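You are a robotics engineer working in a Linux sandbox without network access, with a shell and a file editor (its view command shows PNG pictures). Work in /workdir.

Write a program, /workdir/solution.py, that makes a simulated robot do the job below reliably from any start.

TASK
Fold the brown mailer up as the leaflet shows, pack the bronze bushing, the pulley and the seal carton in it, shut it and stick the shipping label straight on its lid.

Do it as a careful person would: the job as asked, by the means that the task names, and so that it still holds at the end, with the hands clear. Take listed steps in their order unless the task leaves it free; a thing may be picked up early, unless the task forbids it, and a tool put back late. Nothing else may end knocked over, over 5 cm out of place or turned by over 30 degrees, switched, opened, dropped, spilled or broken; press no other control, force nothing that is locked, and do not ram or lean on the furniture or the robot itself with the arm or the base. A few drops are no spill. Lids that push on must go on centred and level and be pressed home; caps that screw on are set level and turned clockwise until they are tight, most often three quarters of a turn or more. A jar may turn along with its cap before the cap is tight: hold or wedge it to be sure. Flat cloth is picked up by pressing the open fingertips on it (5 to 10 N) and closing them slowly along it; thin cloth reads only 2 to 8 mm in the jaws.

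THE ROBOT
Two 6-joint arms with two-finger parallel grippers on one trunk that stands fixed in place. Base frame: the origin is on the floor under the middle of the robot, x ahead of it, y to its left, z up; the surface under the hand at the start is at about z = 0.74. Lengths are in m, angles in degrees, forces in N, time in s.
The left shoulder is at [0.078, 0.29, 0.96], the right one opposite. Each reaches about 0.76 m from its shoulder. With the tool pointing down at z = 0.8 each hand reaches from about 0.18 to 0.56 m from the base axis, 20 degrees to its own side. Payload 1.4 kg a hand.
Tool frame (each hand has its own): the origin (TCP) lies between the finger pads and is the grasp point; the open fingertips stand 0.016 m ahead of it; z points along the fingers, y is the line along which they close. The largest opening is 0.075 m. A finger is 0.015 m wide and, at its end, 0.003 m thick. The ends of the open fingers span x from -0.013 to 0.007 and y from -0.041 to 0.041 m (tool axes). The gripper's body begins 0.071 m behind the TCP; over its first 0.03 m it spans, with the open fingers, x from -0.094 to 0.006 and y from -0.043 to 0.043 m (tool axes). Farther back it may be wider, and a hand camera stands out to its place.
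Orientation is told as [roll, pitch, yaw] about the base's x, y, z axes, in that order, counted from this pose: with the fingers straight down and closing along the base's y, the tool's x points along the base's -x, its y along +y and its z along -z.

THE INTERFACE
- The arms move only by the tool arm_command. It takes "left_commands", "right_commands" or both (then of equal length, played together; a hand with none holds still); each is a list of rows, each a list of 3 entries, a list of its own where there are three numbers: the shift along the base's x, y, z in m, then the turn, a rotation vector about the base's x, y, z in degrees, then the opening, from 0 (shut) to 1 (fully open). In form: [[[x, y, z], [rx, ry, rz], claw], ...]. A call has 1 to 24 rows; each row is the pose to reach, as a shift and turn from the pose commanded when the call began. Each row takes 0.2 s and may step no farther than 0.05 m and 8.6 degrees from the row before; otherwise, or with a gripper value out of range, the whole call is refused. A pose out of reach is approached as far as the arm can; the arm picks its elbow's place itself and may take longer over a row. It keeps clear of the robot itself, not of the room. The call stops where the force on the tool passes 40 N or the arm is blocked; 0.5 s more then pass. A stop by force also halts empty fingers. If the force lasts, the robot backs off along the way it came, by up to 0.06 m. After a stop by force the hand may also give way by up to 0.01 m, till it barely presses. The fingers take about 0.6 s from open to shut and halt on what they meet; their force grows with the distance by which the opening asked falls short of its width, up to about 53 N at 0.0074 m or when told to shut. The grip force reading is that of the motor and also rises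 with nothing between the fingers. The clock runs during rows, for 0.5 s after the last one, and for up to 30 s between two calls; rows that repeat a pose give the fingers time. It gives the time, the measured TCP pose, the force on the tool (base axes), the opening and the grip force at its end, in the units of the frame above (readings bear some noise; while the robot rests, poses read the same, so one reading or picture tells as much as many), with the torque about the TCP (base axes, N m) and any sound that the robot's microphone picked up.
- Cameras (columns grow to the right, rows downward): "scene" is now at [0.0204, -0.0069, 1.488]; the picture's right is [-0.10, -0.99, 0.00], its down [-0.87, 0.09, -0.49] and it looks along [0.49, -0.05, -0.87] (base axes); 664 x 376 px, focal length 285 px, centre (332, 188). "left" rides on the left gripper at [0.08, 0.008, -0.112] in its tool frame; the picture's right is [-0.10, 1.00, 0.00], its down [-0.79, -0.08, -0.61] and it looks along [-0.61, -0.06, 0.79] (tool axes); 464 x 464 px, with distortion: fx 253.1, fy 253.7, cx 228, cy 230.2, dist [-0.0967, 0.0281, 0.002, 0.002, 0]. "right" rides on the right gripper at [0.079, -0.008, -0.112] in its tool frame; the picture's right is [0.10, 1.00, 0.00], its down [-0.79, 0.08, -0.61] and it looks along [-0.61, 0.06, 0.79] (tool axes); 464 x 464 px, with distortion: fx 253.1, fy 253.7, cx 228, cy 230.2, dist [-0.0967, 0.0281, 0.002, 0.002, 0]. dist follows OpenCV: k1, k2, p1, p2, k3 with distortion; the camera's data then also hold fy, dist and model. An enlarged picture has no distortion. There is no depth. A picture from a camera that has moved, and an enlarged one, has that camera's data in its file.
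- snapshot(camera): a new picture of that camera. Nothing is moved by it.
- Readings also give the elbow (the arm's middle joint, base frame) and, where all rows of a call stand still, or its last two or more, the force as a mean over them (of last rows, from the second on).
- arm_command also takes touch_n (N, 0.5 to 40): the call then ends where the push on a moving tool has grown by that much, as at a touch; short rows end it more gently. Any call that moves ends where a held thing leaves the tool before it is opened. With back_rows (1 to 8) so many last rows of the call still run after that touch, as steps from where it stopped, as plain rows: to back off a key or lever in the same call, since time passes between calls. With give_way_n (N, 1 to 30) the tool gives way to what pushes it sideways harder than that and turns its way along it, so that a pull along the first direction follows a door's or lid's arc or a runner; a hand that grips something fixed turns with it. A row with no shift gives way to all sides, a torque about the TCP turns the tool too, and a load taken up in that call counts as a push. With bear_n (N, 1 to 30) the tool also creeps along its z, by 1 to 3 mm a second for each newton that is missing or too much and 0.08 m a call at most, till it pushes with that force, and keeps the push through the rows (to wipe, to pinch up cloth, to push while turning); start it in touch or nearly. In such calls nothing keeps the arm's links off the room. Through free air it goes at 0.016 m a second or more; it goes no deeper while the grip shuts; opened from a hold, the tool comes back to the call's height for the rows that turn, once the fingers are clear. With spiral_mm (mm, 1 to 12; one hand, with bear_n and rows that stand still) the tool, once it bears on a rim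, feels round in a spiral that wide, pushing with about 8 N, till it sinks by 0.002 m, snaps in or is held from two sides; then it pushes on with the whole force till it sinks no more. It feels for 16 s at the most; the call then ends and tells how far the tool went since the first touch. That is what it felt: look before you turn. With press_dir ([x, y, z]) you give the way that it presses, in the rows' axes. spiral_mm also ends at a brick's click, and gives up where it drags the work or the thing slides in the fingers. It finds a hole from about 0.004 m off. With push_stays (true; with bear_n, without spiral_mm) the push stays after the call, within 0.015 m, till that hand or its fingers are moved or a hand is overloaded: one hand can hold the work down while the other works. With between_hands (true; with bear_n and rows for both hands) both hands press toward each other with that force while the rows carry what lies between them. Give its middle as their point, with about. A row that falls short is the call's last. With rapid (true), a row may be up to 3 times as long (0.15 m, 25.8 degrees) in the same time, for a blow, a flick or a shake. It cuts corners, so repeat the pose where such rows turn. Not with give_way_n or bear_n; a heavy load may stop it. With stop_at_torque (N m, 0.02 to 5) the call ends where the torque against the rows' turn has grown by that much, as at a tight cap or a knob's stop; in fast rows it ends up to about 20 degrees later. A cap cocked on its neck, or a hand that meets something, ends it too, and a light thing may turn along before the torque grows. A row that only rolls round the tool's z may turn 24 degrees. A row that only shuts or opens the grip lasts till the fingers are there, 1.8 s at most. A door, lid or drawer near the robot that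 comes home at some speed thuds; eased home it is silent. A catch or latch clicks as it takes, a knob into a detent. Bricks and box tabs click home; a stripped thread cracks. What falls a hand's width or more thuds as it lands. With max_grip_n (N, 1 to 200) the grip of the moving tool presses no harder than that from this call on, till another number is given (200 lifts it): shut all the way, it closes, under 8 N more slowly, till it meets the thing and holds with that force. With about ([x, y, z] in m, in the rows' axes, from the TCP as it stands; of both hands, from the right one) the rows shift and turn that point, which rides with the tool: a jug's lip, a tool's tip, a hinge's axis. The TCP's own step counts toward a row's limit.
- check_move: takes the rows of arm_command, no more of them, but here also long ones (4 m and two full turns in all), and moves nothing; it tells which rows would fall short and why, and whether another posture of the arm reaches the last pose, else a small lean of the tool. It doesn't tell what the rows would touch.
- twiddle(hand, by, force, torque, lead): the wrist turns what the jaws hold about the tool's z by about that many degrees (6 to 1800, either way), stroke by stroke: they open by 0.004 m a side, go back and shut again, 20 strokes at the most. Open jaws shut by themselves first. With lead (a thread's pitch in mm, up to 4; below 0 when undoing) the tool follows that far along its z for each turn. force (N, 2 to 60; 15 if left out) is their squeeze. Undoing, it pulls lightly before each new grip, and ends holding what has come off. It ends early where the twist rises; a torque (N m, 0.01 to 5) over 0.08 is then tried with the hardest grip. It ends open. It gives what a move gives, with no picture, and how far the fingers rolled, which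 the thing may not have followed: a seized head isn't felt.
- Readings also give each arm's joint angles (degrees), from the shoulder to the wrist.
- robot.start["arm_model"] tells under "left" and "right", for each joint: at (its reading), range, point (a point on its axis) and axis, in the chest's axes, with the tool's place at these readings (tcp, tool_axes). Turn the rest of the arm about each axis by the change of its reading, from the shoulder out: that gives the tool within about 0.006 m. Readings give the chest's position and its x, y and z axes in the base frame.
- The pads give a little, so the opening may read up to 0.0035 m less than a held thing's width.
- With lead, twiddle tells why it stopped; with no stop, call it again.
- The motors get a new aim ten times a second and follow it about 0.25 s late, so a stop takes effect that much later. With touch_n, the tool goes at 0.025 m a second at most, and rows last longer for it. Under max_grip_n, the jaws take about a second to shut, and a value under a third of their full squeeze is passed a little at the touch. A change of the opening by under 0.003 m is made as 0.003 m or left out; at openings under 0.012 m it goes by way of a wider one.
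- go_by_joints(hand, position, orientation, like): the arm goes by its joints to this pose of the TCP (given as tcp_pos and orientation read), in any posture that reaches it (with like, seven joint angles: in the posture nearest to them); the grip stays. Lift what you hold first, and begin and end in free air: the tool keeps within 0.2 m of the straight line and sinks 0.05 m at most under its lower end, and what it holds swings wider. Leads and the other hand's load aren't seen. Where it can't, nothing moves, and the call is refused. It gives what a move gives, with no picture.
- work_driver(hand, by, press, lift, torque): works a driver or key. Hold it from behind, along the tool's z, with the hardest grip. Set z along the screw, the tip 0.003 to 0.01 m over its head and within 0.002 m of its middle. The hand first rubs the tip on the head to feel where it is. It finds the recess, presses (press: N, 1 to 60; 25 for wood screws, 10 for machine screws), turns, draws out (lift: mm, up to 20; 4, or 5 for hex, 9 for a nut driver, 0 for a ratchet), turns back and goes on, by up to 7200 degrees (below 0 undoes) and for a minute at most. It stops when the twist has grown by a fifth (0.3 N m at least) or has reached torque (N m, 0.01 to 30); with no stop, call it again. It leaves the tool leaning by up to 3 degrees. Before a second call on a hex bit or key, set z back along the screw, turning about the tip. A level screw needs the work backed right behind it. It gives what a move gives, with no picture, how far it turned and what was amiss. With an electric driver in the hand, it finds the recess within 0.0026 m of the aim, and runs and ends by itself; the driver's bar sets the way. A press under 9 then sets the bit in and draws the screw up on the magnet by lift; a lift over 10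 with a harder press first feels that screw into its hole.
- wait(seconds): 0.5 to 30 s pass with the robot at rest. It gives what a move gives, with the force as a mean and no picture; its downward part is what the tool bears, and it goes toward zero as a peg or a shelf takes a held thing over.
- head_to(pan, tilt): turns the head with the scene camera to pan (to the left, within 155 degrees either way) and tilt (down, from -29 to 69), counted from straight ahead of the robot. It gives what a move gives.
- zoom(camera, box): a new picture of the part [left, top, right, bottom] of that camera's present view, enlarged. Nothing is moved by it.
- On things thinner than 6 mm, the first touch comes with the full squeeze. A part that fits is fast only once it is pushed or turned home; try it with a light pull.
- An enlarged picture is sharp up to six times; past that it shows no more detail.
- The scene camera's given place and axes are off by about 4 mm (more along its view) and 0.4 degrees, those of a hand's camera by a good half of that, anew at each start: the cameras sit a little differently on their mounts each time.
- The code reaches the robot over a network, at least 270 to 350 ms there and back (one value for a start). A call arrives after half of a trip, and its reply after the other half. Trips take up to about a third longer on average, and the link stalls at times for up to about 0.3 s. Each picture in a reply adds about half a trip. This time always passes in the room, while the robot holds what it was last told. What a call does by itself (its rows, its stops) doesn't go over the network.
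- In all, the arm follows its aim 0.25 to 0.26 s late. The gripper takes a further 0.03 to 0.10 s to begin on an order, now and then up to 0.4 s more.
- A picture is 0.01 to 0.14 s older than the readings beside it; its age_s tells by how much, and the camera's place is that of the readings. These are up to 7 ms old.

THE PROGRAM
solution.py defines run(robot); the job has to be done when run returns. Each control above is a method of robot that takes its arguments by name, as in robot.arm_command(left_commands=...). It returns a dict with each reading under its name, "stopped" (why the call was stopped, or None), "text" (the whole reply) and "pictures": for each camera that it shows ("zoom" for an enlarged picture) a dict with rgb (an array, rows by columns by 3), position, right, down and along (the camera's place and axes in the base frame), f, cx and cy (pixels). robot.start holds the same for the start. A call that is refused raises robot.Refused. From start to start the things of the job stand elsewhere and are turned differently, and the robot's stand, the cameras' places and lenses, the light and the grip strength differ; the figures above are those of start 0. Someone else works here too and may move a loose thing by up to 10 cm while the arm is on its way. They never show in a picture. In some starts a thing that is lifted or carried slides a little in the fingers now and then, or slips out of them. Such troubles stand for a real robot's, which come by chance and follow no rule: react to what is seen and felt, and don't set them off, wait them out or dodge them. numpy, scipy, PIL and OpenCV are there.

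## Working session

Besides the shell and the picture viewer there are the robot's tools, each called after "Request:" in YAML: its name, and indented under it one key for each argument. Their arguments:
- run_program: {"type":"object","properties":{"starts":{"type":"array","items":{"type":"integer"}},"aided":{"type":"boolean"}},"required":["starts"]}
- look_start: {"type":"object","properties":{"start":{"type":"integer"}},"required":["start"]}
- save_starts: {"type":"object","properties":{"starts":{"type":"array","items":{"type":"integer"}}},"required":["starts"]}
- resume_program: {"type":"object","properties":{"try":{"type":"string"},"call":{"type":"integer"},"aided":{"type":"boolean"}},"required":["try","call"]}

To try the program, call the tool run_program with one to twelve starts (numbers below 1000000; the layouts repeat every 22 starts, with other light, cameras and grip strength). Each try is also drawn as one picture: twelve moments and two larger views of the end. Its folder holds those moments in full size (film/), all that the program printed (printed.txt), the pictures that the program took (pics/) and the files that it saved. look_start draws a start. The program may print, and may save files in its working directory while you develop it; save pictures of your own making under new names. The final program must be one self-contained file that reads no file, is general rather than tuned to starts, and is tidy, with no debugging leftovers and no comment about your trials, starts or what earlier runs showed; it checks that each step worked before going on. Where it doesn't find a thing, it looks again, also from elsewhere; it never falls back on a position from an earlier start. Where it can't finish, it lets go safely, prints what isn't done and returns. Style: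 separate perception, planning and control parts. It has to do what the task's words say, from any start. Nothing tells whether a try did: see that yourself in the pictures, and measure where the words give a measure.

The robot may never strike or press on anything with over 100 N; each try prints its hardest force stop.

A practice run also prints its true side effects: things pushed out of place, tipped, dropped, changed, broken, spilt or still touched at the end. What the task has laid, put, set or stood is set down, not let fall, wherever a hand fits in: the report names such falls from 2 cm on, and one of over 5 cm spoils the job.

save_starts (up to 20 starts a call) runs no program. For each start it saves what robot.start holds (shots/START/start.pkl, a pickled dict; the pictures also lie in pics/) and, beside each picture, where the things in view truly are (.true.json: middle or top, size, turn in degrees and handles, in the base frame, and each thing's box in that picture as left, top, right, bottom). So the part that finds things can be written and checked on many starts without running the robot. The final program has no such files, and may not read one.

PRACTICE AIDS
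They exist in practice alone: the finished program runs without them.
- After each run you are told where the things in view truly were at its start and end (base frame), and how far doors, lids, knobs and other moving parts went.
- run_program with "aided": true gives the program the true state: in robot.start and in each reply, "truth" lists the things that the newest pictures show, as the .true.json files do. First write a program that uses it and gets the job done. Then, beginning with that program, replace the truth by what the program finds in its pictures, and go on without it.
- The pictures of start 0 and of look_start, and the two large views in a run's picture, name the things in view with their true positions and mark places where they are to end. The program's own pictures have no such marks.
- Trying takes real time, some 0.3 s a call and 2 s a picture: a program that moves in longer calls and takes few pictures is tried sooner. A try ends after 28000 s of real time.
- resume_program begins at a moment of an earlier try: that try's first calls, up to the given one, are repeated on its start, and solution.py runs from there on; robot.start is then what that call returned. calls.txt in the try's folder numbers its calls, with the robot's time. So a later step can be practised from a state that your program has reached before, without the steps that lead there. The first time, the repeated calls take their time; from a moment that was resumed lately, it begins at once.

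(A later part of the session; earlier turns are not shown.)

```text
truly, parts that move: brown mailer right wall top turns from 90 (shut) to 0 (open) degrees: -0 at the start, -0.6 to 98.1 on the way, 80.5 at the end; brown mailer right outer wall turns from 90 (shut) to 0 (open) degrees: -0 at the start, -0.1 to 90.6 on the way, 89.6 at the end; brown mailer right inner wall turns from 90 (shut) to 0 (open) degrees: -0 at the start, -0 to 110.6 on the way, 98.8 at the end; brown mailer right front ear turns from 90 (shut) to 0 (open) degrees: -0 at the start, -78.8 to 172 on the way, 89.5 at the end; brown mailer right back ear turns from 90 (shut) to 0 (open) degrees: 0 at the start, -70.8 to 172 on the way, 89.5 at the end; brown mailer right lid wing turns from 90 (shut) to 0 (open) degrees: 0 at the start, 0 to 172 on the way, 93.3 at the end; brown mailer front wall turns from 90 (shut) to 0 (open) degrees: 0 at the start, 0 to 163.1 on the way, 89.2 at the end; brown mailer back wall turns from 90 (shut) to 0 (open) degrees: -0 at the start, -0 to 158.8 on the way, 91.2 at the end
The mailer is folded, packed, shut and labelled.

start 721: the program ran to its end; ended at 2156 s after 905 calls; force stops 0; side effects: none; picture: runs/139_start721/film.png
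truly, at the start (base frame, m): brown mailer middle [0.355, 0.072, 0.741], turned -90.0 degrees; bronze bushing middle [0.327, 0.325, 0.749], turned 34.0 degrees; brown mailer inside top [0.359, 0.072, 0.743], turned -90.0 degrees; pulley middle [0.62, 0.294, 0.748], turned -5.0 degrees; seal carton middle [0.551, 0.303, 0.748], turned -72.0 degrees; shipping label middle [0.571, -0.268, 0.815], turned -58.0 degrees; brown mailer right front ear middle [0.273, -0.041, 0.741], turned to -0.0 degrees (shut 90.0, open 0.0); brown mailer right outer wall middle [0.355, -0.053, 0.741], turned to -0.0 degrees (shut 90.0, open 0.0); brown mailer right wall top middle [0.355, -0.088, 0.741], turned to -0.0 degrees (shut 90.0, open 0.0); brown mailer right inner wall middle [0.355, -0.122, 0.741], turned to -0.0 degrees (shut 90.0, open 0.0); brown mailer front wall middle [0.272, 0.071, 0.741], turned to -0.0 degrees (shut 90.0, open 0.0); brown mailer left inner wall middle [0.354, 0.265, 0.741], turned to -0.0 degrees (shut 90.0, open 0.0); brown mailer left wall top middle [0.354, 0.232, 0.741], turned to -0.0 degrees (shut 90.0, open 0.0); brown mailer right back ear middle [0.436, -0.041, 0.741], turned to 0.0 degrees (shut 90.0, open 0.0); brown mailer left front ear middle [0.273, 0.184, 0.741], turned to -0.0 degrees (shut 90.0, open 0.0); brown mailer left outer wall middle [0.354, 0.197, 0.741], turned to -0.0 degrees (shut 90.0, open 0.0)
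truly, at the end (base frame, m): brown mailer middle [0.4, 0.026, 0.741], turned -91.0 degrees; bronze bushing middle [0.412, 0.078, 0.752], turned 57.0 degrees; shipping label middle [0.404, 0.008, 0.804], turned -90.0 degrees; brown mailer left wall top middle [0.401, 0.116, 0.805], turned to 84.2 degrees (shut 90.0, open 0.0)
truly, parts that move: brown mailer right front ear turns from 90 (shut) to 0 (open) degrees: -0 at the start, -78.8 to 172 on the way, 89.5 at the end; brown mailer right outer wall turns from 90 (shut) to 0 (open) degrees: -0 at the start, -0.1 to 90.6 on the way, 89.6 at the end; brown mailer right wall top turns from 90 (shut) to 0 (open) degrees: -0 at the start, -0 to 98.4 on the way, 81.4 at the end; brown mailer right inner wall turns from 90 (shut) to 0 (open) degrees: -0 at the start, -0.1 to 110.2 on the way, 97.9 at the end; brown mailer front wall turns from 90 (shut) to 0 (open) degrees: -0 at the start, -0 to 163.3 on the way, 89.3 at the end; brown mailer left inner wall turns from 90 (shut) to 0 (open) degrees: -0 at the start, -0.1 to 109.9 on the way, 95.1 at the end; brown mailer left wall top turns from 90 (shut) to 0 (open) degrees: -0 at the start, -0.6 to 98.5 on the way, 84.2 at the end; brown mailer right back ear turns from 90 (shut) to 0 (open) degrees: 0 at the start, -69.2 to 172 on the way, 89.5 at the end
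The mailer is folded, packed, shut and labelled.

start 722: the program ran to its end; ended at 2117 s after 907 calls; force stops 0; side effects: none; picture: runs/139_start722/film.png
truly, at the start (base frame, m): brown mailer middle [0.447, 0.017, 0.741], turned -79.0 degrees; bronze bushing middle [0.427, 0.408, 0.749], turned 124.0 degrees; brown mailer inside top [0.451, 0.018, 0.743], turned -79.0 degrees; pulley middle [0.53, 0.365, 0.748], turned 5.0 degrees; seal carton middle [0.561, 0.281, 0.748], turned -6.0 degrees; shipping label middle [0.589, -0.223, 0.815], turned -109.0 degrees; brown mailer right inner wall middle [0.485, -0.173, 0.741], turned to -0.0 degrees (shut 90.0, open 0.0); brown mailer right front ear middle [0.389, -0.109, 0.741], turned to -0.0 degrees (shut 90.0, open 0.0); brown mailer right wall top middle [0.478, -0.14, 0.741], turned to -0.0 degrees (shut 90.0, open 0.0); brown mailer right outer wall middle [0.471, -0.106, 0.741], turned to -0.0 degrees (shut 90.0, open 0.0); label feeder middle [0.634, -0.239, 0.777], turned -109.0 degrees
truly, at the end (base frame, m): brown mailer middle [0.405, 0.032, 0.741], turned -91.0 degrees; bronze bushing middle [0.423, 0.084, 0.752], turned 110.0 degrees; shipping label middle [0.407, 0.007, 0.804], turned -92.0 degrees; brown mailer left wall top middle [0.407, 0.122, 0.805], turned to 81.7 degrees (shut 90.0, open 0.0)
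truly, parts that move: brown mailer right inner wall turns from 90 (shut) to 0 (open) degrees: -0 at the start, -0 to 110.9 on the way, 97.6 at the end; brown mailer right front ear turns from 90 (shut) to 0 (open) degrees: -0 at the start, -78.8 to 172 on the way, 89.5 at the end; brown mailer right wall top turns from 90 (shut) to 0 (open) degrees: -0 at the start, -0 to 98.2 on the way, 81.7 at the end; brown mailer right outer wall turns from 90 (shut) to 0 (open) degrees: -0 at the start, -0.1 to 90.6 on the way, 89.6 at the end; brown mailer left inner wall turns from 90 (shut) to 0 (open) degrees: -0 at the start, -0.1 to 109.8 on the way, 97.5 at the end; brown mailer left wall top turns from 90 (shut) to 0 (open) degrees: -0 at the start, -0.5 to 98.4 on the way, 81.7 at the end; brown mailer left front ear turns from 90 (shut) to 0 (open) degrees: -0 at the start, -78.8 to 172 on the way, 89.5 at the end; brown mailer left outer wall turns from 90 (shut) to 0 (open) degrees: -0 at the start, -0.9 to 90.7 on the way, 89.6 at the end
Trouble with setting the bronze bushing aside: the bronze bushing may have been moved
Trouble with setting the seal carton aside: the seal carton is not square in the grip
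The mailer is folded, packed, shut and labelled.

start 723: the program ran to its end; ended at 2176 s after 944 calls; force stops 0; side effects: none; picture: runs/139_start723/film.png
truly, at the start (base frame, m): brown mailer middle [0.489, 0.12, 0.741], turned 126.0 degrees; bronze bushing middle [0.366, 0.439, 0.749], turned -31.0 degrees; brown mailer inside top [0.486, 0.117, 0.743], turned 126.0 degrees; pulley middle [0.501, 0.417, 0.748], turned 103.0 degrees; seal carton middle [0.691, 0.348, 0.748], turned -111.0 degrees; shipping label middle [0.601, -0.137, 0.815], turned -124.0 degrees; brown mailer tuck flap middle [0.294, -0.024, 0.741], turned to -0.0 degrees (shut 90.0, open 0.0); brown mailer right inner wall middle [0.374, 0.276, 0.741], turned to -0.0 degrees (shut 90.0, open 0.0); brown mailer lid middle [0.356, 0.022, 0.741], turned to -0.0 degrees (shut 90.0, open 0.0); brown mailer right wall top middle [0.394, 0.248, 0.741], turned to -0.0 degrees (shut 90.0, open 0.0); brown mailer right lid wing middle [0.294, 0.107, 0.741], turned to 0.0 degrees (shut 90.0, open 0.0); brown mailer right back ear middle [0.356, 0.162, 0.741], turned to 0.0 degrees (shut 90.0, open 0.0); brown mailer right outer wall middle [0.415, 0.22, 0.741], turned to -0.0 degrees (shut 90.0, open 0.0); brown mailer back wall middle [0.422, 0.07, 0.741], turned to -0.0 degrees (shut 90.0, open 0.0); brown mailer left lid wing middle [0.419, -0.062, 0.741], turned to 0.0 degrees (shut 90.0, open 0.0); brown mailer right front ear middle [0.488, 0.259, 0.741], turned to -0.0 degrees (shut 90.0, open 0.0)
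truly, at the end (base frame, m): brown mailer middle [0.406, 0.034, 0.741], turned -91.0 degrees; bronze bushing middle [0.421, 0.09, 0.752], turned -38.0 degrees; shipping label middle [0.412, 0.007, 0.804], turned -90.0 degrees; brown mailer left wall top middle [0.407, 0.124, 0.805], turned to 81.2 degrees (shut 90.0, open 0.0); brown mailer left outer wall middle [0.407, 0.127, 0.773], turned to 89.6 degrees (shut 90.0, open 0.0)
truly, parts that move: brown mailer tuck flap turns from 90 (shut) to 0 (open) degrees: -0 at the start, -0 to 133.5 on the way, 88.1 at the end; brown mailer right inner wall turns from 90 (shut) to 0 (open) degrees: -0 at the start, -0 to 110.8 on the way, 97.6 at the end; brown mailer lid turns from 90 (shut) to 0 (open) degrees: -0 at the start, -62.8 to 91.5 on the way, 91.5 at the end; brown mailer right wall top turns from 90 (shut) to 0 (open) degrees: -0 at the start, -0 to 98.8 on the way, 81.7 at the end; brown mailer right lid wing turns from 90 (shut) to 0 (open) degrees: 0 at the start, 0 to 172 on the way, 95.1 at the end; brown mailer right back ear turns from 90 (shut) to 0 (open) degrees: 0 at the start, -67.7 to 172 on the way, 89.5 at the end; brown mailer right outer wall turns from 90 (shut) to 0 (open) degrees: -0 at the start, -0.1 to 90.6 on the way, 89.6 at the end; brown mailer back wall turns from 90 (shut) to 0 (open) degrees: -0 at the start, -0 to 157.8 on the way, 91.1 at the end
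The mailer is folded, packed, shut and labelled.

start 724: the program ran to its end; ended at 2236 s after 973 calls; force stops 2, the hardest at 43 N; side effects: none; picture: runs/139_start724/film.png
truly, at the start (base frame, m): brown mailer middle [0.454, -0.016, 0.741], turned -51.0 degrees; bronze bushing middle [0.544, 0.217, 0.749], turned 82.0 degrees; brown mailer inside top [0.457, -0.014, 0.743], turned -51.0 degrees; pulley middle [0.547, 0.333, 0.748], turned -159.0 degrees; seal carton middle [0.429, 0.252, 0.748], turned 4.0 degrees; shipping label middle [0.477, -0.384, 0.815], turned -94.0 degrees; brown mailer left front ear middle [0.32, 0.021, 0.741], turned to -0.0 degrees (shut 90.0, open 0.0); brown mailer front wall middle [0.389, -0.068, 0.741], turned to 0.0 degrees (shut 90.0, open 0.0); brown mailer left outer wall middle [0.375, 0.081, 0.741], turned to -0.0 degrees (shut 90.0, open 0.0); brown mailer left wall top middle [0.354, 0.109, 0.741], turned to -0.0 degrees (shut 90.0, open 0.0); brown mailer right front ear middle [0.46, -0.155, 0.741], turned to -0.0 degrees (shut 90.0, open 0.0); brown mailer left inner wall middle [0.332, 0.135, 0.741], turned to -0.0 degrees (shut 90.0, open 0.0); brown mailer right outer wall middle [0.532, -0.114, 0.741], turned to -0.0 degrees (shut 90.0, open 0.0); brown mailer left back ear middle [0.447, 0.123, 0.741], turned to 0.0 degrees (shut 90.0, open 0.0); brown mailer back wall middle [0.518, 0.036, 0.741], turned to -0.0 degrees (shut 90.0, open 0.0); brown mailer right wall top middle [0.554, -0.141, 0.741], turned to -0.0 degrees (shut 90.0, open 0.0)
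truly, at the end (base frame, m): brown mailer middle [0.396, 0.032, 0.741], turned -94.0 degrees; bronze bushing middle [0.397, 0.083, 0.752], turned 121.0 degrees; shipping label middle [0.401, 0.009, 0.804], turned -95.0 degrees; label feeder middle [0.524, -0.387, 0.777], turned -94.0 degrees; brown mailer left wall top middle [0.402, 0.122, 0.805], turned to 81.8 degrees (shut 90.0, open 0.0); brown mailer left outer wall middle [0.402, 0.125, 0.773], turned to 89.6 degrees (shut 90.0, open 0.0)
truly, parts that move: brown mailer left front ear turns from 90 (shut) to 0 (open) degrees: -0 at the start, -77.8 to 172 on the way, 89.5 at the end; brown mailer front wall turns from 90 (shut) to 0 (open) degrees: 0 at the start, 0 to 162.7 on the way, 89.3 at the end; brown mailer left outer wall turns from 90 (shut) to 0 (open) degrees: -0 at the start, -0.1 to 90.6 on the way, 89.6 at the end; brown mailer left wall top turns from 90 (shut) to 0 (open) degrees: -0 at the start, -0.7 to 98.3 on the way, 81.8 at the end; brown mailer right front ear turns from 90 (shut) to 0 (open) degrees: -0 at the start, -77.8 to 172 on the way, 89.5 at the end; brown mailer left inner wall turns from 90 (shut) to 0 (open) degrees: -0 at the start, -0.4 to 107.3 on the way, 97.5 at the end; brown mailer right outer wall turns from 90 (shut) to 0 (open) degrees: -0 at the start, -0.1 to 90.6 on the way, 89.6 at the end; brown mailer left back ear turns from 90 (shut) to 0 (open) degrees: 0 at the start, -64.1 to 172 on the way, 89.5 at the end
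Trouble with the front wall: stopped in row 6 (left hand): the force on the tool passed its limit at 42 N (the readings are from after the stop); the commanded pose is now the measured one
Trouble with the right side wall: stopped in row 4 (left hand): the force on the tool passed its limit at 43 N (the readings are from after the stop); the commanded pose is now the measured one
Trouble with packing the bronze bushing: stopped in row 5 (left hand): the held thing left the tool; the commanded pose is now the measured one
The mailer is folded, packed, shut and labelled.

start 725: the program ran to its end; ended at 2216 s after 932 calls; force stops 0; side effects: none; picture: runs/139_start725/film.png
truly, at the start (base frame, m): brown mailer middle [0.494, -0.153, 0.741], turned 26.0 degrees; bronze bushing middle [0.506, 0.258, 0.749], turned 156.0 degrees; brown mailer inside top [0.493, -0.149, 0.743], turned 26.0 degrees; pulley middle [0.532, 0.158, 0.748], turned 57.0 degrees; seal carton middle [0.312, 0.337, 0.748], turned 2.0 degrees; shipping label middle [0.389, -0.375, 0.815], turned -84.0 degrees; brown mailer left back ear middle [0.357, -0.129, 0.741], turned to 0.0 degrees (shut 90.0, open 0.0); brown mailer left inner wall middle [0.32, -0.237, 0.741], turned to -0.0 degrees (shut 90.0, open 0.0); brown mailer left wall top middle [0.35, -0.223, 0.741], turned to -0.0 degrees (shut 90.0, open 0.0); brown mailer left outer wall middle [0.382, -0.207, 0.741], turned to -0.0 degrees (shut 90.0, open 0.0); brown mailer left lid wing middle [0.328, -0.051, 0.741], turned to 0.0 degrees (shut 90.0, open 0.0); brown mailer tuck flap middle [0.388, 0.065, 0.741], turned to -0.0 degrees (shut 90.0, open 0.0); brown mailer back wall middle [0.458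, -0.078, 0.741], turned to -0.0 degrees (shut 90.0, open 0.0); brown mailer left front ear middle [0.429, -0.275, 0.741], turned to -0.0 degrees (shut 90.0, open 0.0); brown mailer lid middle [0.422, -0.005, 0.741], turned to -0.0 degrees (shut 90.0, open 0.0); label feeder middle [0.436, -0.37, 0.777], turned -84.0 degrees
truly, at the end (base frame, m): brown mailer middle [0.404, 0.036, 0.741], turned -86.0 degrees; bronze bushing middle [0.399, 0.087, 0.752], turned -179.0 degrees; shipping label middle [0.412, 0.014, 0.804], turned -86.0 degrees; label feeder middle [0.436, -0.37, 0.777], turned -84.0 degrees; brown mailer left wall top middle [0.398, 0.126, 0.805], turned to 80.9 degrees (shut 90.0, open 0.0); brown mailer left outer wall middle [0.398, 0.129, 0.773], turned to 89.6 degrees (shut 90.0, open 0.0); brown mailer left inner wall middle [0.398, 0.122, 0.775], turned to 98.3 degrees (shut 90.0, open 0.0)
truly, parts that move: brown mailer left back ear turns from 90 (shut) to 0 (open) degrees: 0 at the start, -63.5 to 172 on the way, 89.5 at the end; brown mailer left inner wall turns from 90 (shut) to 0 (open) degrees: -0 at the start, -0.1 to 110.4 on the way, 98.3 at the end; brown mailer left wall top turns from 90 (shut) to 0 (open) degrees: -0 at the start, -0 to 98.6 on the way, 80.9 at the end; brown mailer left outer wall turns from 90 (shut) to 0 (open) degrees: -0 at the start, -0.1 to 90.6 on the way, 89.6 at the end; brown mailer left lid wing turns from 90 (shut) to 0 (open) degrees: 0 at the start, -1.3 to 172 on the way, 94.4 at the end; brown mailer tuck flap turns from 90 (shut) to 0 (open) degrees: -0 at the start, -0 to 136.3 on the way, 88.1 at the end; brown mailer back wall turns from 90 (shut) to 0 (open) degrees: -0 at the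 start, -0.1 to 158.1 on the way, 91.2 at the end; brown mailer left front ear turns from 90 (shut) to 0 (open) degrees: -0 at the start, -78.8 to 172 on the way, 89.5 at the end
The mailer is folded, packed, shut and labelled.
```

```bash
cd /workdir; cmp solution.py old/final_139.py && echo same; tail -32 runs/139_start717/calls.txt | tr '\n' ';'; ls runs/139_start717/film; ls runs/139_start717/pics | grep png | sort -n | tail -12; for d in runs/129_start640 runs/139_start7*; do echo $d $(stat -c %y $d/solution.py | cut -c12-19) $(stat -c %y $d/film.png | cut -c12-19); done; sed -n '/^def hand_balls/,/^def hand_rods/p' src/*.py
```

```text
same
192 440.4 s arm_command;193 441.6 s arm_command;194 443.9 s arm_command;195 449.7 s arm_command;196 451.4 s arm_command;197 453.7 s arm_command;198 455.4 s arm_command;199 457.1 s arm_command;200 458.8 s arm_command;201 460.3 s arm_command;202 462.1 s arm_command;203 463.8 s arm_command;204 465.5 s arm_command;205 468.4 s wait;206 475.2 s wait;207 480.1 s arm_command;208 481.8 s arm_command;209 484.9 s arm_command;210 487.9 s arm_command;211 489.7 s arm_command;212 492.8 s arm_command;213 498.5 s arm_command;214 501.2 s arm_command;215 501.6 s zoom;216 504.7 s zoom;217 508.0 s zoom;218 511.9 s arm_command;219 513.3 s wait;220 514.4 s go_by_joints;221 515.9 s arm_command;222 517.3 s wait;223 518.4 s go_by_joints;00_0s.png
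01_29s.png
02_56s.png
03_87s.png
04_119s.png
05_146s.png
06_191s.png
07_225s.png
08_283s.png
09_358s.png
10_425s.png
11_519s.png
179_zoom.png
191_zoom.png
195_zoom.png
199_zoom.png
206_zoom.png
208_zoom.png
217_zoom.png
221_zoom.png
224_zoom.png
253_zoom.png
254_zoom.png
255_zoom.png
runs/129_start640 09:23:06 00:00:00
runs/139_start715 12:58:37 00:00:00
runs/139_start716 12:58:37 00:00:00
runs/139_start717 12:59:15 00:00:00
runs/139_start718 12:59:11 00:00:00
runs/139_start719 12:58:36 00:00:00
runs/139_start720 12:59:54 00:00:00
runs/139_start721 12:59:51 00:00:00
runs/139_start722 12:59:55 00:00:00
runs/139_start723 12:59:12 00:00:00
runs/139_start724 12:59:48 00:00:00
runs/139_start725 12:59:16 00:00:00
runs/139_start732 12:58:36 00:00:00
def hand_balls(width):
    finger = FINGER_BALLS + [0, width / 2, 0, 0]
    return np.vstack([finger, finger * [1, -1, 1, 1], BODY_BALLS])


def carried(balls, tips, axes):
    """Balls of the tool's frame at one pose or at many."""
    centres = balls[:, :3] @ np.swapaxes(axes, -1, -2) + tips[..., None, :]
    return np.concatenate([centres, np.broadcast_to(balls[:, 3:], centres.shape[:-1] + (1,))], -1)


class Chain:
    """The six joints of one arm."""

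    def __init__(self, hand):
        self.side = 1 if hand == "left" else -1
        y, mirror = 0.3 * self.side, -self.side
        self.base = np.array([0.06, y, TABLE_Z])
        self.zero = np.radians([0, 0, 90, 90, 90, 0])
        self.limits = np.radians([[-148, 173], [-88, 118], [20, 175], [-88, 88], [2, 178], [-118, 118]])
        self.points = np.array(
            [[0.06, y, 0.919], [0.08, y, 0.96], [0.08, y, 1.224], [0.325, y, 1.284], [0.3645, y, 1.21], [0.325, y, 1.1747]]
        )
        self.axes = np.array([[0, 0, mirror], [0, 1, 0], [0, 1, 0], [0, 1, 0], [-mirror, 0, 0], [0, 0, -mirror]], float)
        self.tcp = np.array([0.281, y, 1.0436])

    def forward(self, joints):
        """TCP, tool axes, and a point and the direction of each joint's axis."""
        rotation, shift, points, axes = np.eye(3), np.zeros(3), [], []
        for point, axis, angle in zip(self.points, self.axes, joints - self.zero):
            points.append(rotation @ point + shift)
            axes.append(rotation @ axis)
            step = exp_rot(axis * angle)
            rotation, shift = rotation @ step, rotation @ (point - step @ point) + shift
        return rotation @ self.tcp + shift, rotation @ DOWN, np.array(points), np.array(axes)

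    def tip(self, joints):
        tcp, rotation = self.forward(joints)[:2]
        return tcp + rotation @ FINGERTIP, rotation

    def tips(self, joints):
        """The fingertips' poses for many postures at once."""
        angles = (joints - self.zero) * [-self.side, 1, 1, 1, self.side, self.side]
        wrist = Rotation.from_euler("ZYX", np.c_[angles[:, 0], angles[:, 1:4].sum(1), angles[:, 4]])
        axes = (wrist * Rotation.from_rotvec(angles[:, 5:] * UP)).as_matrix() @ DOWN
        return self.link_balls(joints)[:, 1, :3] - axes @ WRIST_CENTRE, axes

    def solve(self, tips, axes):
        """Joint angles that put the fingertips' middle at one pose or at many; NaN where it is too far."""
        wrist = tips + axes @ WRIST_CENTRE - self.base
        heading = np.arctan2(wrist[..., 1], wrist[..., 0])
        rotation = axes @ DOWN
        c, s = np.cos(heading)[..., None], np.sin(heading)[..., None]
        ahead, left = c * rotation[..., 0, :] + s * rotation[..., 1, :], c * rotation[..., 1, :] - s * rotation[..., 0, :]
        pitch = np.arctan2(ahead[..., 2], rotation[..., 2, 2])
        out = np.hypot(wrist[..., 0], wrist[..., 1]) - 0.02 + WRIST_LINK * np.sin(pitch)
        up = wrist[..., 2] + TABLE_Z - 0.96 + WRIST_LINK * np.cos(pitch)
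        cosine = (out ** 2 + up ** 2 - UPPER_ARM ** 2 - FOREARM ** 2) / (2 * UPPER_ARM * FOREARM)
        bend = np.arccos(np.where(np.abs(cosine) < 1, cosine, np.nan))
        shoulder = np.arctan2(out, up) - np.arctan2(FOREARM * np.sin(bend), UPPER_ARM + FOREARM * np.cos(bend))
        elbow = bend + FOREARM_BEND
        return np.stack([
            -self.side * heading, shoulder, elbow, pitch - shoulder - elbow + np.pi,
            np.pi / 2 - self.side * np.arcsin(np.clip(left[..., 2], -1, 1)), self.side * np.arctan2(left[..., 0], left[..., 1]),
        ], -1)

    def margin(self, joints):
        """Degrees left to the nearest joint limit."""
        return np.nan_to_num(np.minimum(joints - self.limits[:, 0], self.limits[:, 1] - joints).min(-1) / DEG, nan=-90)

    def weight_torques(self, joints):
        tcp, rotation, points, axes = self.forward(joints)
        centres = [points[1:3].mean(0), points[2:4].mean(0), points[4], points[5], tcp - rotation @ [0.04, 0, 0.09]]
        masses = np.array([1.3, 1.0, 0.45, 0.35, 0.7])
        torques = np.zeros(6)
        for j in range(1, 6):
            lever = masses[j - 1:] @ (np.array(centres[j - 1:]) - points[j])
            torques[j] = 9.81 * (axes[j][1] * lever[0] - axes[j][0] * lever[1])
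        return torques

    def tip_slopes(self, joints):
        """The fingertips' shift for each joint's turn, one row a joint."""
        tcp, rotation, points, axes = self.forward(joints)
        return np.cross(axes, tcp + rotation @ FINGERTIP - points)

    def push_torques(self, joints, force):
        return self.tip_slopes(joints) @ force

    def friction(self, joints):
        return JOINT_FRICTION + LOAD_FRICTION * np.abs(self.weight_torques(joints))

    def link_balls(self, joints):
        """Balls (x, y, z, radius) that fill the links, for one posture or for many."""
        heading = -self.side * joints[..., :1]

        def along(angle):
            return np.concatenate([np.sin(angle) * np.cos(heading), np.sin(angle) * np.sin(heading), np.cos(angle)], -1)

        pitch = joints[..., 1:4].sum(-1, keepdims=True) - np.pi
        shoulder = self.base + 0.22 * UP + 0.02 * along(0 * pitch + np.pi / 2)
        elbow = shoulder + UPPER_ARM * along(joints[..., 1:2])
        wrist = elbow + FOREARM * along(joints[..., 1:2] + joints[..., 2:3] - FOREARM_BEND)
        centre = wrist - WRIST_LINK * along(pitch)
        motor = centre + 0.04 * along(pitch + np.pi / 2)
        links = ((motor, centre, 0.04, 2), (wrist, motor, 0.042, 3), (elbow, wrist, 0.045, 7), (shoulder, elbow, 0.045, 5))
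        return np.concatenate([
            np.concatenate([np.linspace(a, b, count, axis=-2), np.full(a.shape[:-1] + (count, 1), radius)], -1)
            for a, b, radius, count in links
        ], -2)

    def balls(self, joints, width):
        """Balls that fill the whole arm: the fingers first, then the hand and the links."""
        return np.vstack([carried(hand_balls(width), *self.tip(joints)), self.link_balls(joints)])


CHAINS = {hand: Chain(hand) for hand in HANDS}


def gaps(balls, others):
    """How far each ball is from the nearest of some others."""
    flat = balls.reshape(-1, 4)
    return ((cdist(flat[:, :3], others[:, :3]) - others[:, 3]).min(1) - flat[:, 3]).reshape(balls.shape[:-1])


def gap_between(balls, others):
    return gaps(balls, others).min()

# ======================================================================================
# Perception: one estimate of the mailer, the cameras and the arms' reading errors
# ======================================================================================


class Camera:
    def __init__(self, picture, position, axes):
        self.picture, self.position, self.axes = picture, position, axes
        self.height, self.width = picture["rgb"].shape[:2]

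    def project(self, points):
        local = (points - self.position) @ self.axes
        depth = np.maximum(local[..., 2], 1e-3)
        x, y = local[..., 0] / depth, local[..., 1] / depth
        if "dist" in self.picture:
            k1, k2, p1, p2, _ = self.picture["dist"]
            r2 = np.minimum(x * x + y * y, 2.5)
            gain = 1 + k1 * r2 + k2 * r2 * r2
            x, y = (x * gain + 2 * p1 * x * y + p2 * (r2 + 2 * x * x),
                    y * gain + p1 * (r2 + 2 * y * y) + 2 * p2 * x * y)
        f = self.picture["f"]
        return np.stack([self.picture["cx"] + f * x, self.picture["cy"] + self.picture.get("fy", f) * y], -1)

    def back_project(self, pixel, height):
        """The place at a height that a pixel shows."""
        f = self.picture["f"]
        matrix = np.array([[f, 0, self.picture["cx"]], [0, self.picture.get("fy", f), self.picture["cy"]], [0, 0, 1]], float)
        level = cv2.undistortPoints(np.array([[pixel]], float), matrix, np.array(self.picture.get("dist", [0] * 5), float))
        ray = self.axes @ np.r_[level[0, 0], 1]
        return self.position + ray * (height - self.position[2]) / min(ray[2], -1e-3)

    def scale_at(self, place):
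        """Pixels per metre."""
        return self.picture["f"] / max((place - self.position) @ self.axes[:, 2], 1e-3)

    def shows(self, pixels, border=3):
        return ((pixels >= border) & (pixels <= [self.width - 1 - border, self.height - 1 - border])).all(-1)

    def moved(self, twist, centre):
        rotation = exp_rot(twist[:3])
        return Camera(self.picture, rotation @ (self.position - centre) + centre + twist[3:], rotation @ self.axes)


class View:
    """A picture with the arms' readings at that moment."""

    def __init__(self, name, picture, joints, widths):
        self.name, self.picture, self.joints, self.widths = name, picture, joints, widths
        self.position = np.array(picture["position"], float)
        axes = np.column_stack([picture["right"], picture["down"], picture["along"]])
        self.axes = Rotation.from_matrix(axes).as_matrix()
        logs = np.log(cv2.GaussianBlur(picture["rgb"].astype(np.float32), (0, 0), 0.6) + 4)
        burnt = np.clip((logs[..., 0] - np.log(240)) / 0.05, 0, 1)  # red that is cut off is made up from green and blue
        logs[..., 0] += burnt * np.maximum(1.6 * logs[..., 1] - 0.6 * logs[..., 2] - logs[..., 0], 0)
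        self.light = logs[..., 1]
        self.warmth = cv2.GaussianBlur(logs[..., 0] - logs[..., 2], (0, 0), 1.0)
        self.yellow = cv2.GaussianBlur(2 * logs[..., 1] - logs[..., 0] - logs[..., 2], (0, 0), 1.0)


class Colours(NamedTuple):
    """How lit card looks to one camera."""
    light: float
    warmth: float
    yellow: float


def read(image, pixels):
    return map_coordinates(image, [pixels[..., 1], pixels[..., 0]], order=1, mode="nearest")


PLACEMENT, ANGLES, SCENE_MOUNT = slice(0, 6), slice(6, 22), slice(22, 28)
OFFSETS = {"left": slice(28, 34), "right": slice(46, 52)}
FLEX = {"left": slice(34, 40), "right": slice(52, 58)}
HAND_MOUNT = {"left": slice(40, 46), "right": slice(58, 64)}
BASE_SHIFT = {"left": slice(64, 67), "right": slice(67, 70)}
STATE_SIZE = 70


def zeroing_ties():
    """Each arm's shift nearly cancels what its joints' errors do to the TCP when the tool points down in front of it."""
    ties = np.eye(STATE_SIZE)
    for hand, chain in CHAINS.items():
        joints = chain.solve(chain.base + [0.32, 0, 0.08], DOWN)
        tcp, _, points, axes = chain.forward(joints)
        slopes = np.cross(axes, tcp - points).T
        ties[BASE_SHIFT[hand], OFFSETS[hand]] = -slopes
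        ties[BASE_SHIFT[hand], FLEX[hand]] = -slopes * chain.weight_torques(joints)
    return ties


class Belief:
    """Mean and covariance of the mailer's place and folds, the camera mounts and the joints' errors."""

    def __init__(self):
        self.mean, spread = np.zeros(STATE_SIZE), np.zeros(STATE_SIZE)
        self.mean[2] = TABLE_Z
        spread[PLACEMENT] = [0.01, 0.01, 0.1 * MM, 0.03 * DEG, 0.03 * DEG, 3 * DEG]
        spread[ANGLES] = 0.05 * DEG
        spread[SCENE_MOUNT] = [0.4 * DEG] * 3 + [5 * MM] * 3
        for hand in HANDS:
            spread[OFFSETS[hand]] = np.array([0.6, 0.6, 0.6, 3, 2, 3]) * DEG
            self.mean[FLEX[hand]] = np.array([0.08, 0.05, 0.07, 0.33, 0.28, 0.3]) * DEG
            spread[FLEX[hand]] = np.array([0.01, 0.06, 0.06, 0.15, 0.15, 0.01]) * DEG
            spread[HAND_MOUNT[hand]] = [0.25 * DEG] * 3 + [2.5 * MM] * 3
            self.mean[BASE_SHIFT[hand]], spread[BASE_SHIFT[hand]] = 3 * MM * UP, 3 * MM
        ties = zeroing_ties()
        self.mean, self.cov = ties @ self.mean, ties * spread ** 2 @ ties.T
        self.colours = {}  # by camera
        self.springy = set()  # creases that have been bent and that nothing holds
        self.seen = self.mean[:ANGLES.stop].copy()  # the mailer at the last look
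        self.table = None
        self.things = {}  # sightings of what stands on the table or in the mailer, by name

    def mailer(self, state=None):
        state = self.mean if state is None else state
        return Mailer(state[PLACEMENT], state[ANGLES])

    def loosen(self, index, spread, value=None):
        """Forget what was known of one number."""
        self.cov[index, :] = self.cov[:, index] = 0
        self.cov[index, index] = spread ** 2
        if value is not None:
            self.mean[index] = value

    def expect_place(self, shift, degrees, centre=None, yaw=None):
        for axis in (0, 1):
            self.loosen(axis, shift, None if centre is None else centre[axis])
        self.loosen(5, degrees * DEG, None if yaw is None else yaw * DEG)

    def expect_fold(self, crease, spread, angle=None):
        self.loosen(ANGLES.start + CREASES.index(crease), spread * DEG, None if angle is None else angle * DEG)

    def expect(self, folds):
        """Creases are about to be worked; the next look has to tell whether they rest at these angles."""
        self.springy |= set(folds)
        for crease, angle in folds.items():
            self.expect_fold(crease, 10, angle)

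    def hold_fast(self, folds):
        """Creases are locked at these angles."""
        self.springy -= set(folds)
        for crease, angle in folds.items():
            self.expect_fold(crease, 0.05, angle)
            self.seen[ANGLES.start + CREASES.index(crease)] = angle * DEG

    def trust(self, state, shift, degrees, folds):
        """Take the mailer to be near a state: within a shift, a turn, and at most so many degrees at springy creases."""
        self.expect_place(shift, degrees, state[:2], state[5] / DEG)
        for crease, angle, spread in zip(CREASES, state[ANGLES] / DEG, self.spread()[ANGLES] / DEG):
< truncated lines 316-2890 >
...          step=4 * MM, hold=1, may_slip=3)

        sink((6, 10))
        hands.grip(hand, 25)
        for force in (11, 15, 18):
            hands.relax(hand)
            if clicked():
                return
            hands.open(hand, 0.02)
            rig.move(hand, Aim(np.r_[arm.pose()[0][:2], TABLE_Z + 0.026]), step=6 * MM, hold=1, may_slip=3)
            hands.grip(hand, force)
            sink((force + 3, force + 8, min(force + 13, 27)))
        hands.relax(hand)

    def hold_front_wall(self, hand, others):
        planned = self.mailer
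        aim = plan_wall_hold(self.planner, planned, hand, others)
        self.hands.hover(hand, aim)
        self.confirm(planned)
        self.hands.holder = hand
        self.rig.approach(hand, aim._replace(push=NO_PUSH))
        self.hands.grip(hand, 30)
        self.rig.move(hand, Aim(push=aim.push), hold=1)
        self.eyes.glance()

    def fold_lid_flaps(self):
        self.fold("tuck flap", 60, self.twist, "left", plan_tuck, {"tuck flap": 71, "lid": -30})
        for side in HANDS:
            self.fold(side + " lid wing", 82, self.fold_wing, side)

    def twist(self, hand, plan, rest):
        """Take a flap of the lid in the jaws and bend it over while the other hand holds the box."""
        self.shift_to(stand_for_lid(self.belief), 0.02)
        rig, planner, holder = self.rig, self.planner, other(hand)
        self.hold_front_wall(holder, planner.swept(hand, plan(planner, self.mailer, hand, holder_room(planner, self.mailer, holder))))
        coming, first, *bend, last = plan(planner, self.mailer, hand, None)
        self.hands.enter(hand, [coming._replace(width=0.04), first._replace(width=0.04)])
        self.belief.expect(rest)
        self.hands.grip(hand, 25)
        bend = [aim._replace(width=None) for aim in bend]
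        rig.move(hand, *bend, spin=7, hold=5)
        rig.move(hand, *bend[-2:-4:-1], last._replace(width=None), spin=7, hold=1)
        self.hands.release(hand, 0.03)
        self.hands.release(holder)

    def fold_wing(self, side):
        planner, holder, wing = self.planner, other(side), side + " lid wing"
        self.fold(wing, 28, self.twist, side, plan_wing, {wing: 41, "lid": None})
        self.shift_to(stand_for_lid(self.belief), 0.02)
        phases = planner.stroke(side, wing_touches(self.mailer, side), holder_room(planner, self.mailer, holder))
        self.hold_front_wall(holder, planner.swept(side, sum(phases, [])))
        entry, fold = planner.stroke(side, wing_touches(self.mailer, side))
        self.hands.enter(side, entry)
        self.belief.expect({wing: 93, "lid": -35, "tuck flap": None})
        self.hands.follow(side, fold, stride=2, limit=0.008)
        self.hands.retrace(side, fold[-9:])
        self.hands.release(holder)

    # ---------------------------------------------------------------------- the parts

    def is_aside(self, name, zone):
        """Whether a part is out of the way and can be taken with a nearly upright hand."""
        place = self.belief.things[name].place
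        return room_from(zone, place) > 0.045 and np.hypot(*(place - CHAINS["left"].base)[:2]) < 0.55

    def set_aside(self, name, zone):
        self.eyes.find(name)
        self.carry(name, parking_places(self.belief, zone, name)[:3], 0.03, 0.035)
        self.hands.retire()
        self.eyes.find(name)

    def pack(self):
        for name in PARTS:
            self.achieve(f"packing the {name}", lambda: is_inside(self.mailer, self.belief.things[name]), self.pack_part, name, tries=9)
        for name in PARTS:
            self.eyes.find(name)
            self.achieve(f"getting the {name} off the wall", lambda: not self.way_from_flaps(name).any(), self.slide_part, name)

    def way_from_flaps(self, name):
        return way_from_flaps(self.mailer, name, self.belief.things[name])

    def pack_part(self, name):
        if not is_inside(self.mailer, self.eyes.find(name)):
            self.shift_to(stand_for_lid(self.belief), 0.025)
            self.carry(name, slots_for(self.belief, name), 0.004, 0.1)
            self.hands.retire()
            self.eyes.find(name)

    def slide_part(self, name):
        self.planner.target, way = name, self.way_from_flaps(name)
        hand = "right" if way[0] < 0 else "left"
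        entry, draw = self.planner.stroke(hand, sliding_touches(self.mailer, self.belief.things[name], way))
        self.hands.enter(hand, entry)
        self.rig.move(hand, *draw, step=3 * MM, hold=2)
        self.hands.press_to(hand, draw[-1], unit(self.mailer.way(*way)))
        self.hands.let_go(hand)
        self.hands.retire()
        self.eyes.find(name)

    def carry(self, name, places, opening, height):
        """Take a part with the left hand and set it down at one of some places, coming down from a height."""
        rig, hands, arm = self.rig, self.hands, self.rig.arms["left"]
        self.planner.target, planned, sighting = name, self.mailer, self.belief.things[name]
        take, put, width = plan_carry(self.planner, name, places, opening)
        hands.travel("left", drawn_back(take, 0.08)._replace(width=JAW_SPAN), hold=3)
        near = self.confirm_thing("left", name)
        steepness = np.interp(-take.axes[2, 2], [cos(36), cos(12)], [0, 0.8])  # a low view tells little of the distance
        take = take._replace(tip=take.tip + steepness * (near.place - sighting.place), width=JAW_SPAN)
        self.grasp(name, take, width)
        try:
            rig.move("left", Aim(take.tip + 0.01 * UP), Aim(take.tip + 0.035 * UP), step=10 * MM, hold=1)
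            if abs(arm.width - width) > 5 * MM:
                raise Failure(f"the {name} is not square in the grip")
            hands.travel("left", above(put, height))
            if height > 0.05:
                self.confirm(planned)
            self.set_down(put, height, width)
        except Failure:
            if "left" in hands.gripping and arm.width > width - 0.01:
                hands.back_out("left")
                hands.travel("left", above(take, 0.035))
                self.set_down(take, 0.035, width)
            raise
        self.belief.things[name] = sighting._replace(place=min(places, key=lambda place: np.linalg.norm(place - put.tip)))

    def grasp(self, name, take, width):
        """Feel for the table with the open fingers on both sides of a part, and shut them at the height that suits it."""
        rig, arm, height = self.rig, self.rig.arms["left"], GRIP_HEIGHTS[name]
        low = raised(take, -height)
        rig.approach("left", raised(low, 9 * MM))
        rig.move("left", raised(low, -2 * MM)._replace(push=-2 * UP), step=4 * MM, hold=2)
        table = arm.pose()[0][2]
        if table > low.tip[2] + 9 * MM:
            raise Failure(f"a finger has come down on the {name}")
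        push = NO_PUSH if height else -1.5 * UP
        self.hands.follow("left", [Aim(np.r_[take.tip[:2], table + height], push=push)] * (2 if height else 1), limit=0.006)
        for _ in range(3):
            if self.hands.grip("left", 10, push=push) < width + 6 * MM:
                break
            rig.move("left", raised(arm.aim(), 1.5 * MM), hold=1)  # the fingers may be stuck on the table
        if name != CARTON:
            self.hands.grip("left", 200, push=push)
        if abs(arm.width - width) > 6 * MM:
            raise Failure(f"the {name} is not square in the grip")

    def set_down(self, aim, height, width):
        rig = self.rig
        rig.approach("left", above(aim, 0.6 * height))
        if rig.arms["left"].width < width - 0.01:
            raise Failure("the part has slipped out")
        rig.move("left", Aim(aim.tip + 0.01 * UP), hold=1)
        rig.move("left", Aim(aim.tip), step=4 * MM, hold=1, may_slip=1)
        self.hands.open("left", rig.arms["left"].width + (0.009 if height > 0.05 else 0.025))
        rig.move("left", above(aim, max(height, 0.05)))

    # ---------------------------------------------------------------------- the lid and the label

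    def shut(self):
        self.fold_lid_flaps()
        self.achieve("the lid", self.is_shut, self.shut_lid, tries=6)

    def is_shut(self):
        return self.mailer.angles["lid"] > 86

    def shut_lid(self):
        if self.mailer.angles["lid"] > 58:
            self.press_lid()
        else:
            self.swing_lid_down()

    def swing_lid_down(self):
        """Swing the lid down with one hand while the other keeps the box from sliding.

        An open lid pulls the box forward; one that has been bent over before lets it be pushed back.
        """
        rig, hands, planned = self.rig, self.hands, self.mailer
        hand, (coming, *aims) = plan_shut(self.planner, planned)
        backer, end = other(hand), "front" if planned.angles["lid"] < 20 else "back"
        count = DRAWING_STAGES if end == "front" else len(aims)
        entry, = self.planner.stroke(backer, backing_touches(planned, backer, end), self.planner.swept(hand, aims[:count]))
        hands.travel(backer, entry[0])
        hands.travel(hand, coming)
        self.confirm(planned)
        hands.holder = backer
        rig.move(backer, *entry[1:-1])
        rig.approach(backer, entry[-1])
        rig.approach(hand, drawn_back(aims[0], 0.012)._replace(push=NO_PUSH))
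        self.belief.expect({"lid": 78, "tuck flap": 100})
        offset = hands.follow(hand, aims[:count], limit=0.015, step=8 * MM, blocked=0.03)
        hands.retrace(backer, entry)
        hands.travel(backer, rest_aim(backer))
        hands.follow(hand, aims[count:], limit=0.015, step=8 * MM, offset=offset)
        rig.wait(1)
        hands.let_go(hand)

    def press_lid(self, hand="left"):
        planned = self.mailer
        entry, push = self.planner.stroke(hand, press_touches(planned))
        self.hands.travel(hand, entry[0])
        self.confirm(planned)
        self.rig.approach(hand, entry[-1])
        self.hands.follow(hand, push, limit=0.006, step=5 * MM)
        self.rig.wait(2)
        self.belief.expect({"lid": 88})
        self.hands.let_go(hand)

    def label(self):
        self.achieve("turning the box for the label", self.suits_label, self.swivel)
        self.achieve("taking the label", lambda: self.label_grip is not None, self.take_label)
        self.achieve("laying the label", lambda: self.label_grip is None, self.lay_label)
        self.achieve("pressing the label on", lambda: self.label_pressed, self.dab_label)
        self.achieve("the lid", self.is_shut, self.shut_lid)
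        goal = label_place(self.mailer)
        label = self.eyes.spot(LABEL, goal.place)
        if label.quality < 0.5 or abs(sin(label.yaw - goal.yaw)) > sin(6) or np.linalg.norm(label.place - goal.place) > 0.015:
            raise Failure("the label is not straight on the lid")

    def suits_label(self):
        """Whether the wrist can both take the label as the feeder offers it and lay it on the box as that stands."""
        return plan_label(self.planner, self.mailer)[0] < plan_label(self.planner, swivelled(self.mailer, 25))[0] + 8

    def swivel(self):
        planned, goal = self.mailer, swivelled(self.mailer, 25)
        entry, push = self.planner.stroke("right", swivel_touches(planned, 25))
        self.hands.travel("right", entry[0])
        self.confirm(planned)
        self.belief.expect_place(0.015, 8, goal.origin[:2], goal.yaw)
        self.rig.move("right", *entry[1:])
        self.rig.move("right", *push, step=8 * MM, hold=2)
        self.hands.withdraw("right", goal.way(0, -0.015, 0.06))

    def take_label(self):
        """Grip a corner that stands out of the feeder and peel the label off its liner from the side."""
        rig, hands = self.rig, self.hands
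        label = self.eyes.find(LABEL)
        cost, (before, take, shut, rolled, *lifts), grip = plan_label(self.planner, self.mailer)
        require_room("right", cost)
        self.planner.target = LABEL
        hands.travel("right", raised(before, 0.03), hold=3)
        self.confirm_thing("right", LABEL)
        rig.move("right", before, hold=2)
        rig.approach("right", take)
        rig.move("right", shut._replace(width=0.012), hold=1)
        try:
            with contextlib.suppress(Stopped):  # a jolt as the jaws shut is no reason to let the label go
                hands.grip("right", 40)
            rig.move("right", rolled, spin=3, hold=2)
            hands.follow("right", lifts, step=6 * MM, blocked=0.012)
            hands.keeping = "right"
            hands.retire()
        except Failure as trouble:
            print(f"Trouble with peeling the label off: {trouble}")
            hands.recover()
        if self.eyes.spot(LABEL, label.place, 0.03).quality > 0.6:
            hands.keeping = None
            raise Failure("the label has stayed in its feeder")
        if "right" not in hands.gripping:  # its glue has kept it on an opened finger
            hands.grip("right", 40)
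        hands.keeping, self.label_grip = "right", grip

    def lay_label(self):
        """Lay the label down from its far edge, hold it there and slip the fingers off."""
        rig, hands = self.rig, self.hands
        hands.travel("right", raised(laying(self.mailer, *self.label_grip)[0], 0.05))
        self.eyes.glance()
        mailer = self.mailer
        aims = laying(mailer, *self.label_grip)
        leaving = slipping_off(mailer, aims[-1])
        press = self.planner.hold("left", [mailer.at(LABEL_X + x, 22, LID_TOP) for x in (-20, -10, 0)], 6, [mailer],
                                  self.planner.swept("right", aims[-1:] + leaving))
        rig.approach("right", raised(aims[0], 8 * MM))
        hands.keeping = self.label_grip = None
        for aim in aims:
            rig.move("right", aim, step=4 * MM, hold=2, may_slip=1)
        hands.hover("left", press)
        hands.hold_down("left", press, 6)
        rig.move("right", Aim(aims[-1].tip + 4 * MM * UP), may_slip=1)
        hands.open("right", 0.012)
        rig.move("right", *leaving, step=6 * MM, hold=1)
        hands.let_go("left")
        hands.travel("left", rest_aim("left"))

    def dab_label(self):
        planned = self.mailer
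        aims = dabs(self.planner, planned)
        self.hands.hover("left", aims[0])
        self.confirm(planned)
        for aim in aims:
            self.rig.move("left", raised(aim, 0.012))
            self.rig.move("left", aim, Aim(push=-5 * UP), Aim(push=-5 * UP), Aim(push=-5 * UP), Aim(), raised(aim, 0.012), step=6 * MM)
        self.label_pressed = True
        self.hands.let_go("left")


def run(robot):
    job = Job(robot)
    steps = job.steps()
    for number, (_, step) in enumerate(steps):
        try:
            step()
        except Failure as trouble:
            job.hands.keeping = None
            job.hands.recover()
            print(f"Stopped: {trouble}. Not done: {', '.join(name for name, _ in steps[number:])}.")
            return
    print("The mailer is folded, packed, shut and labelled.")
```

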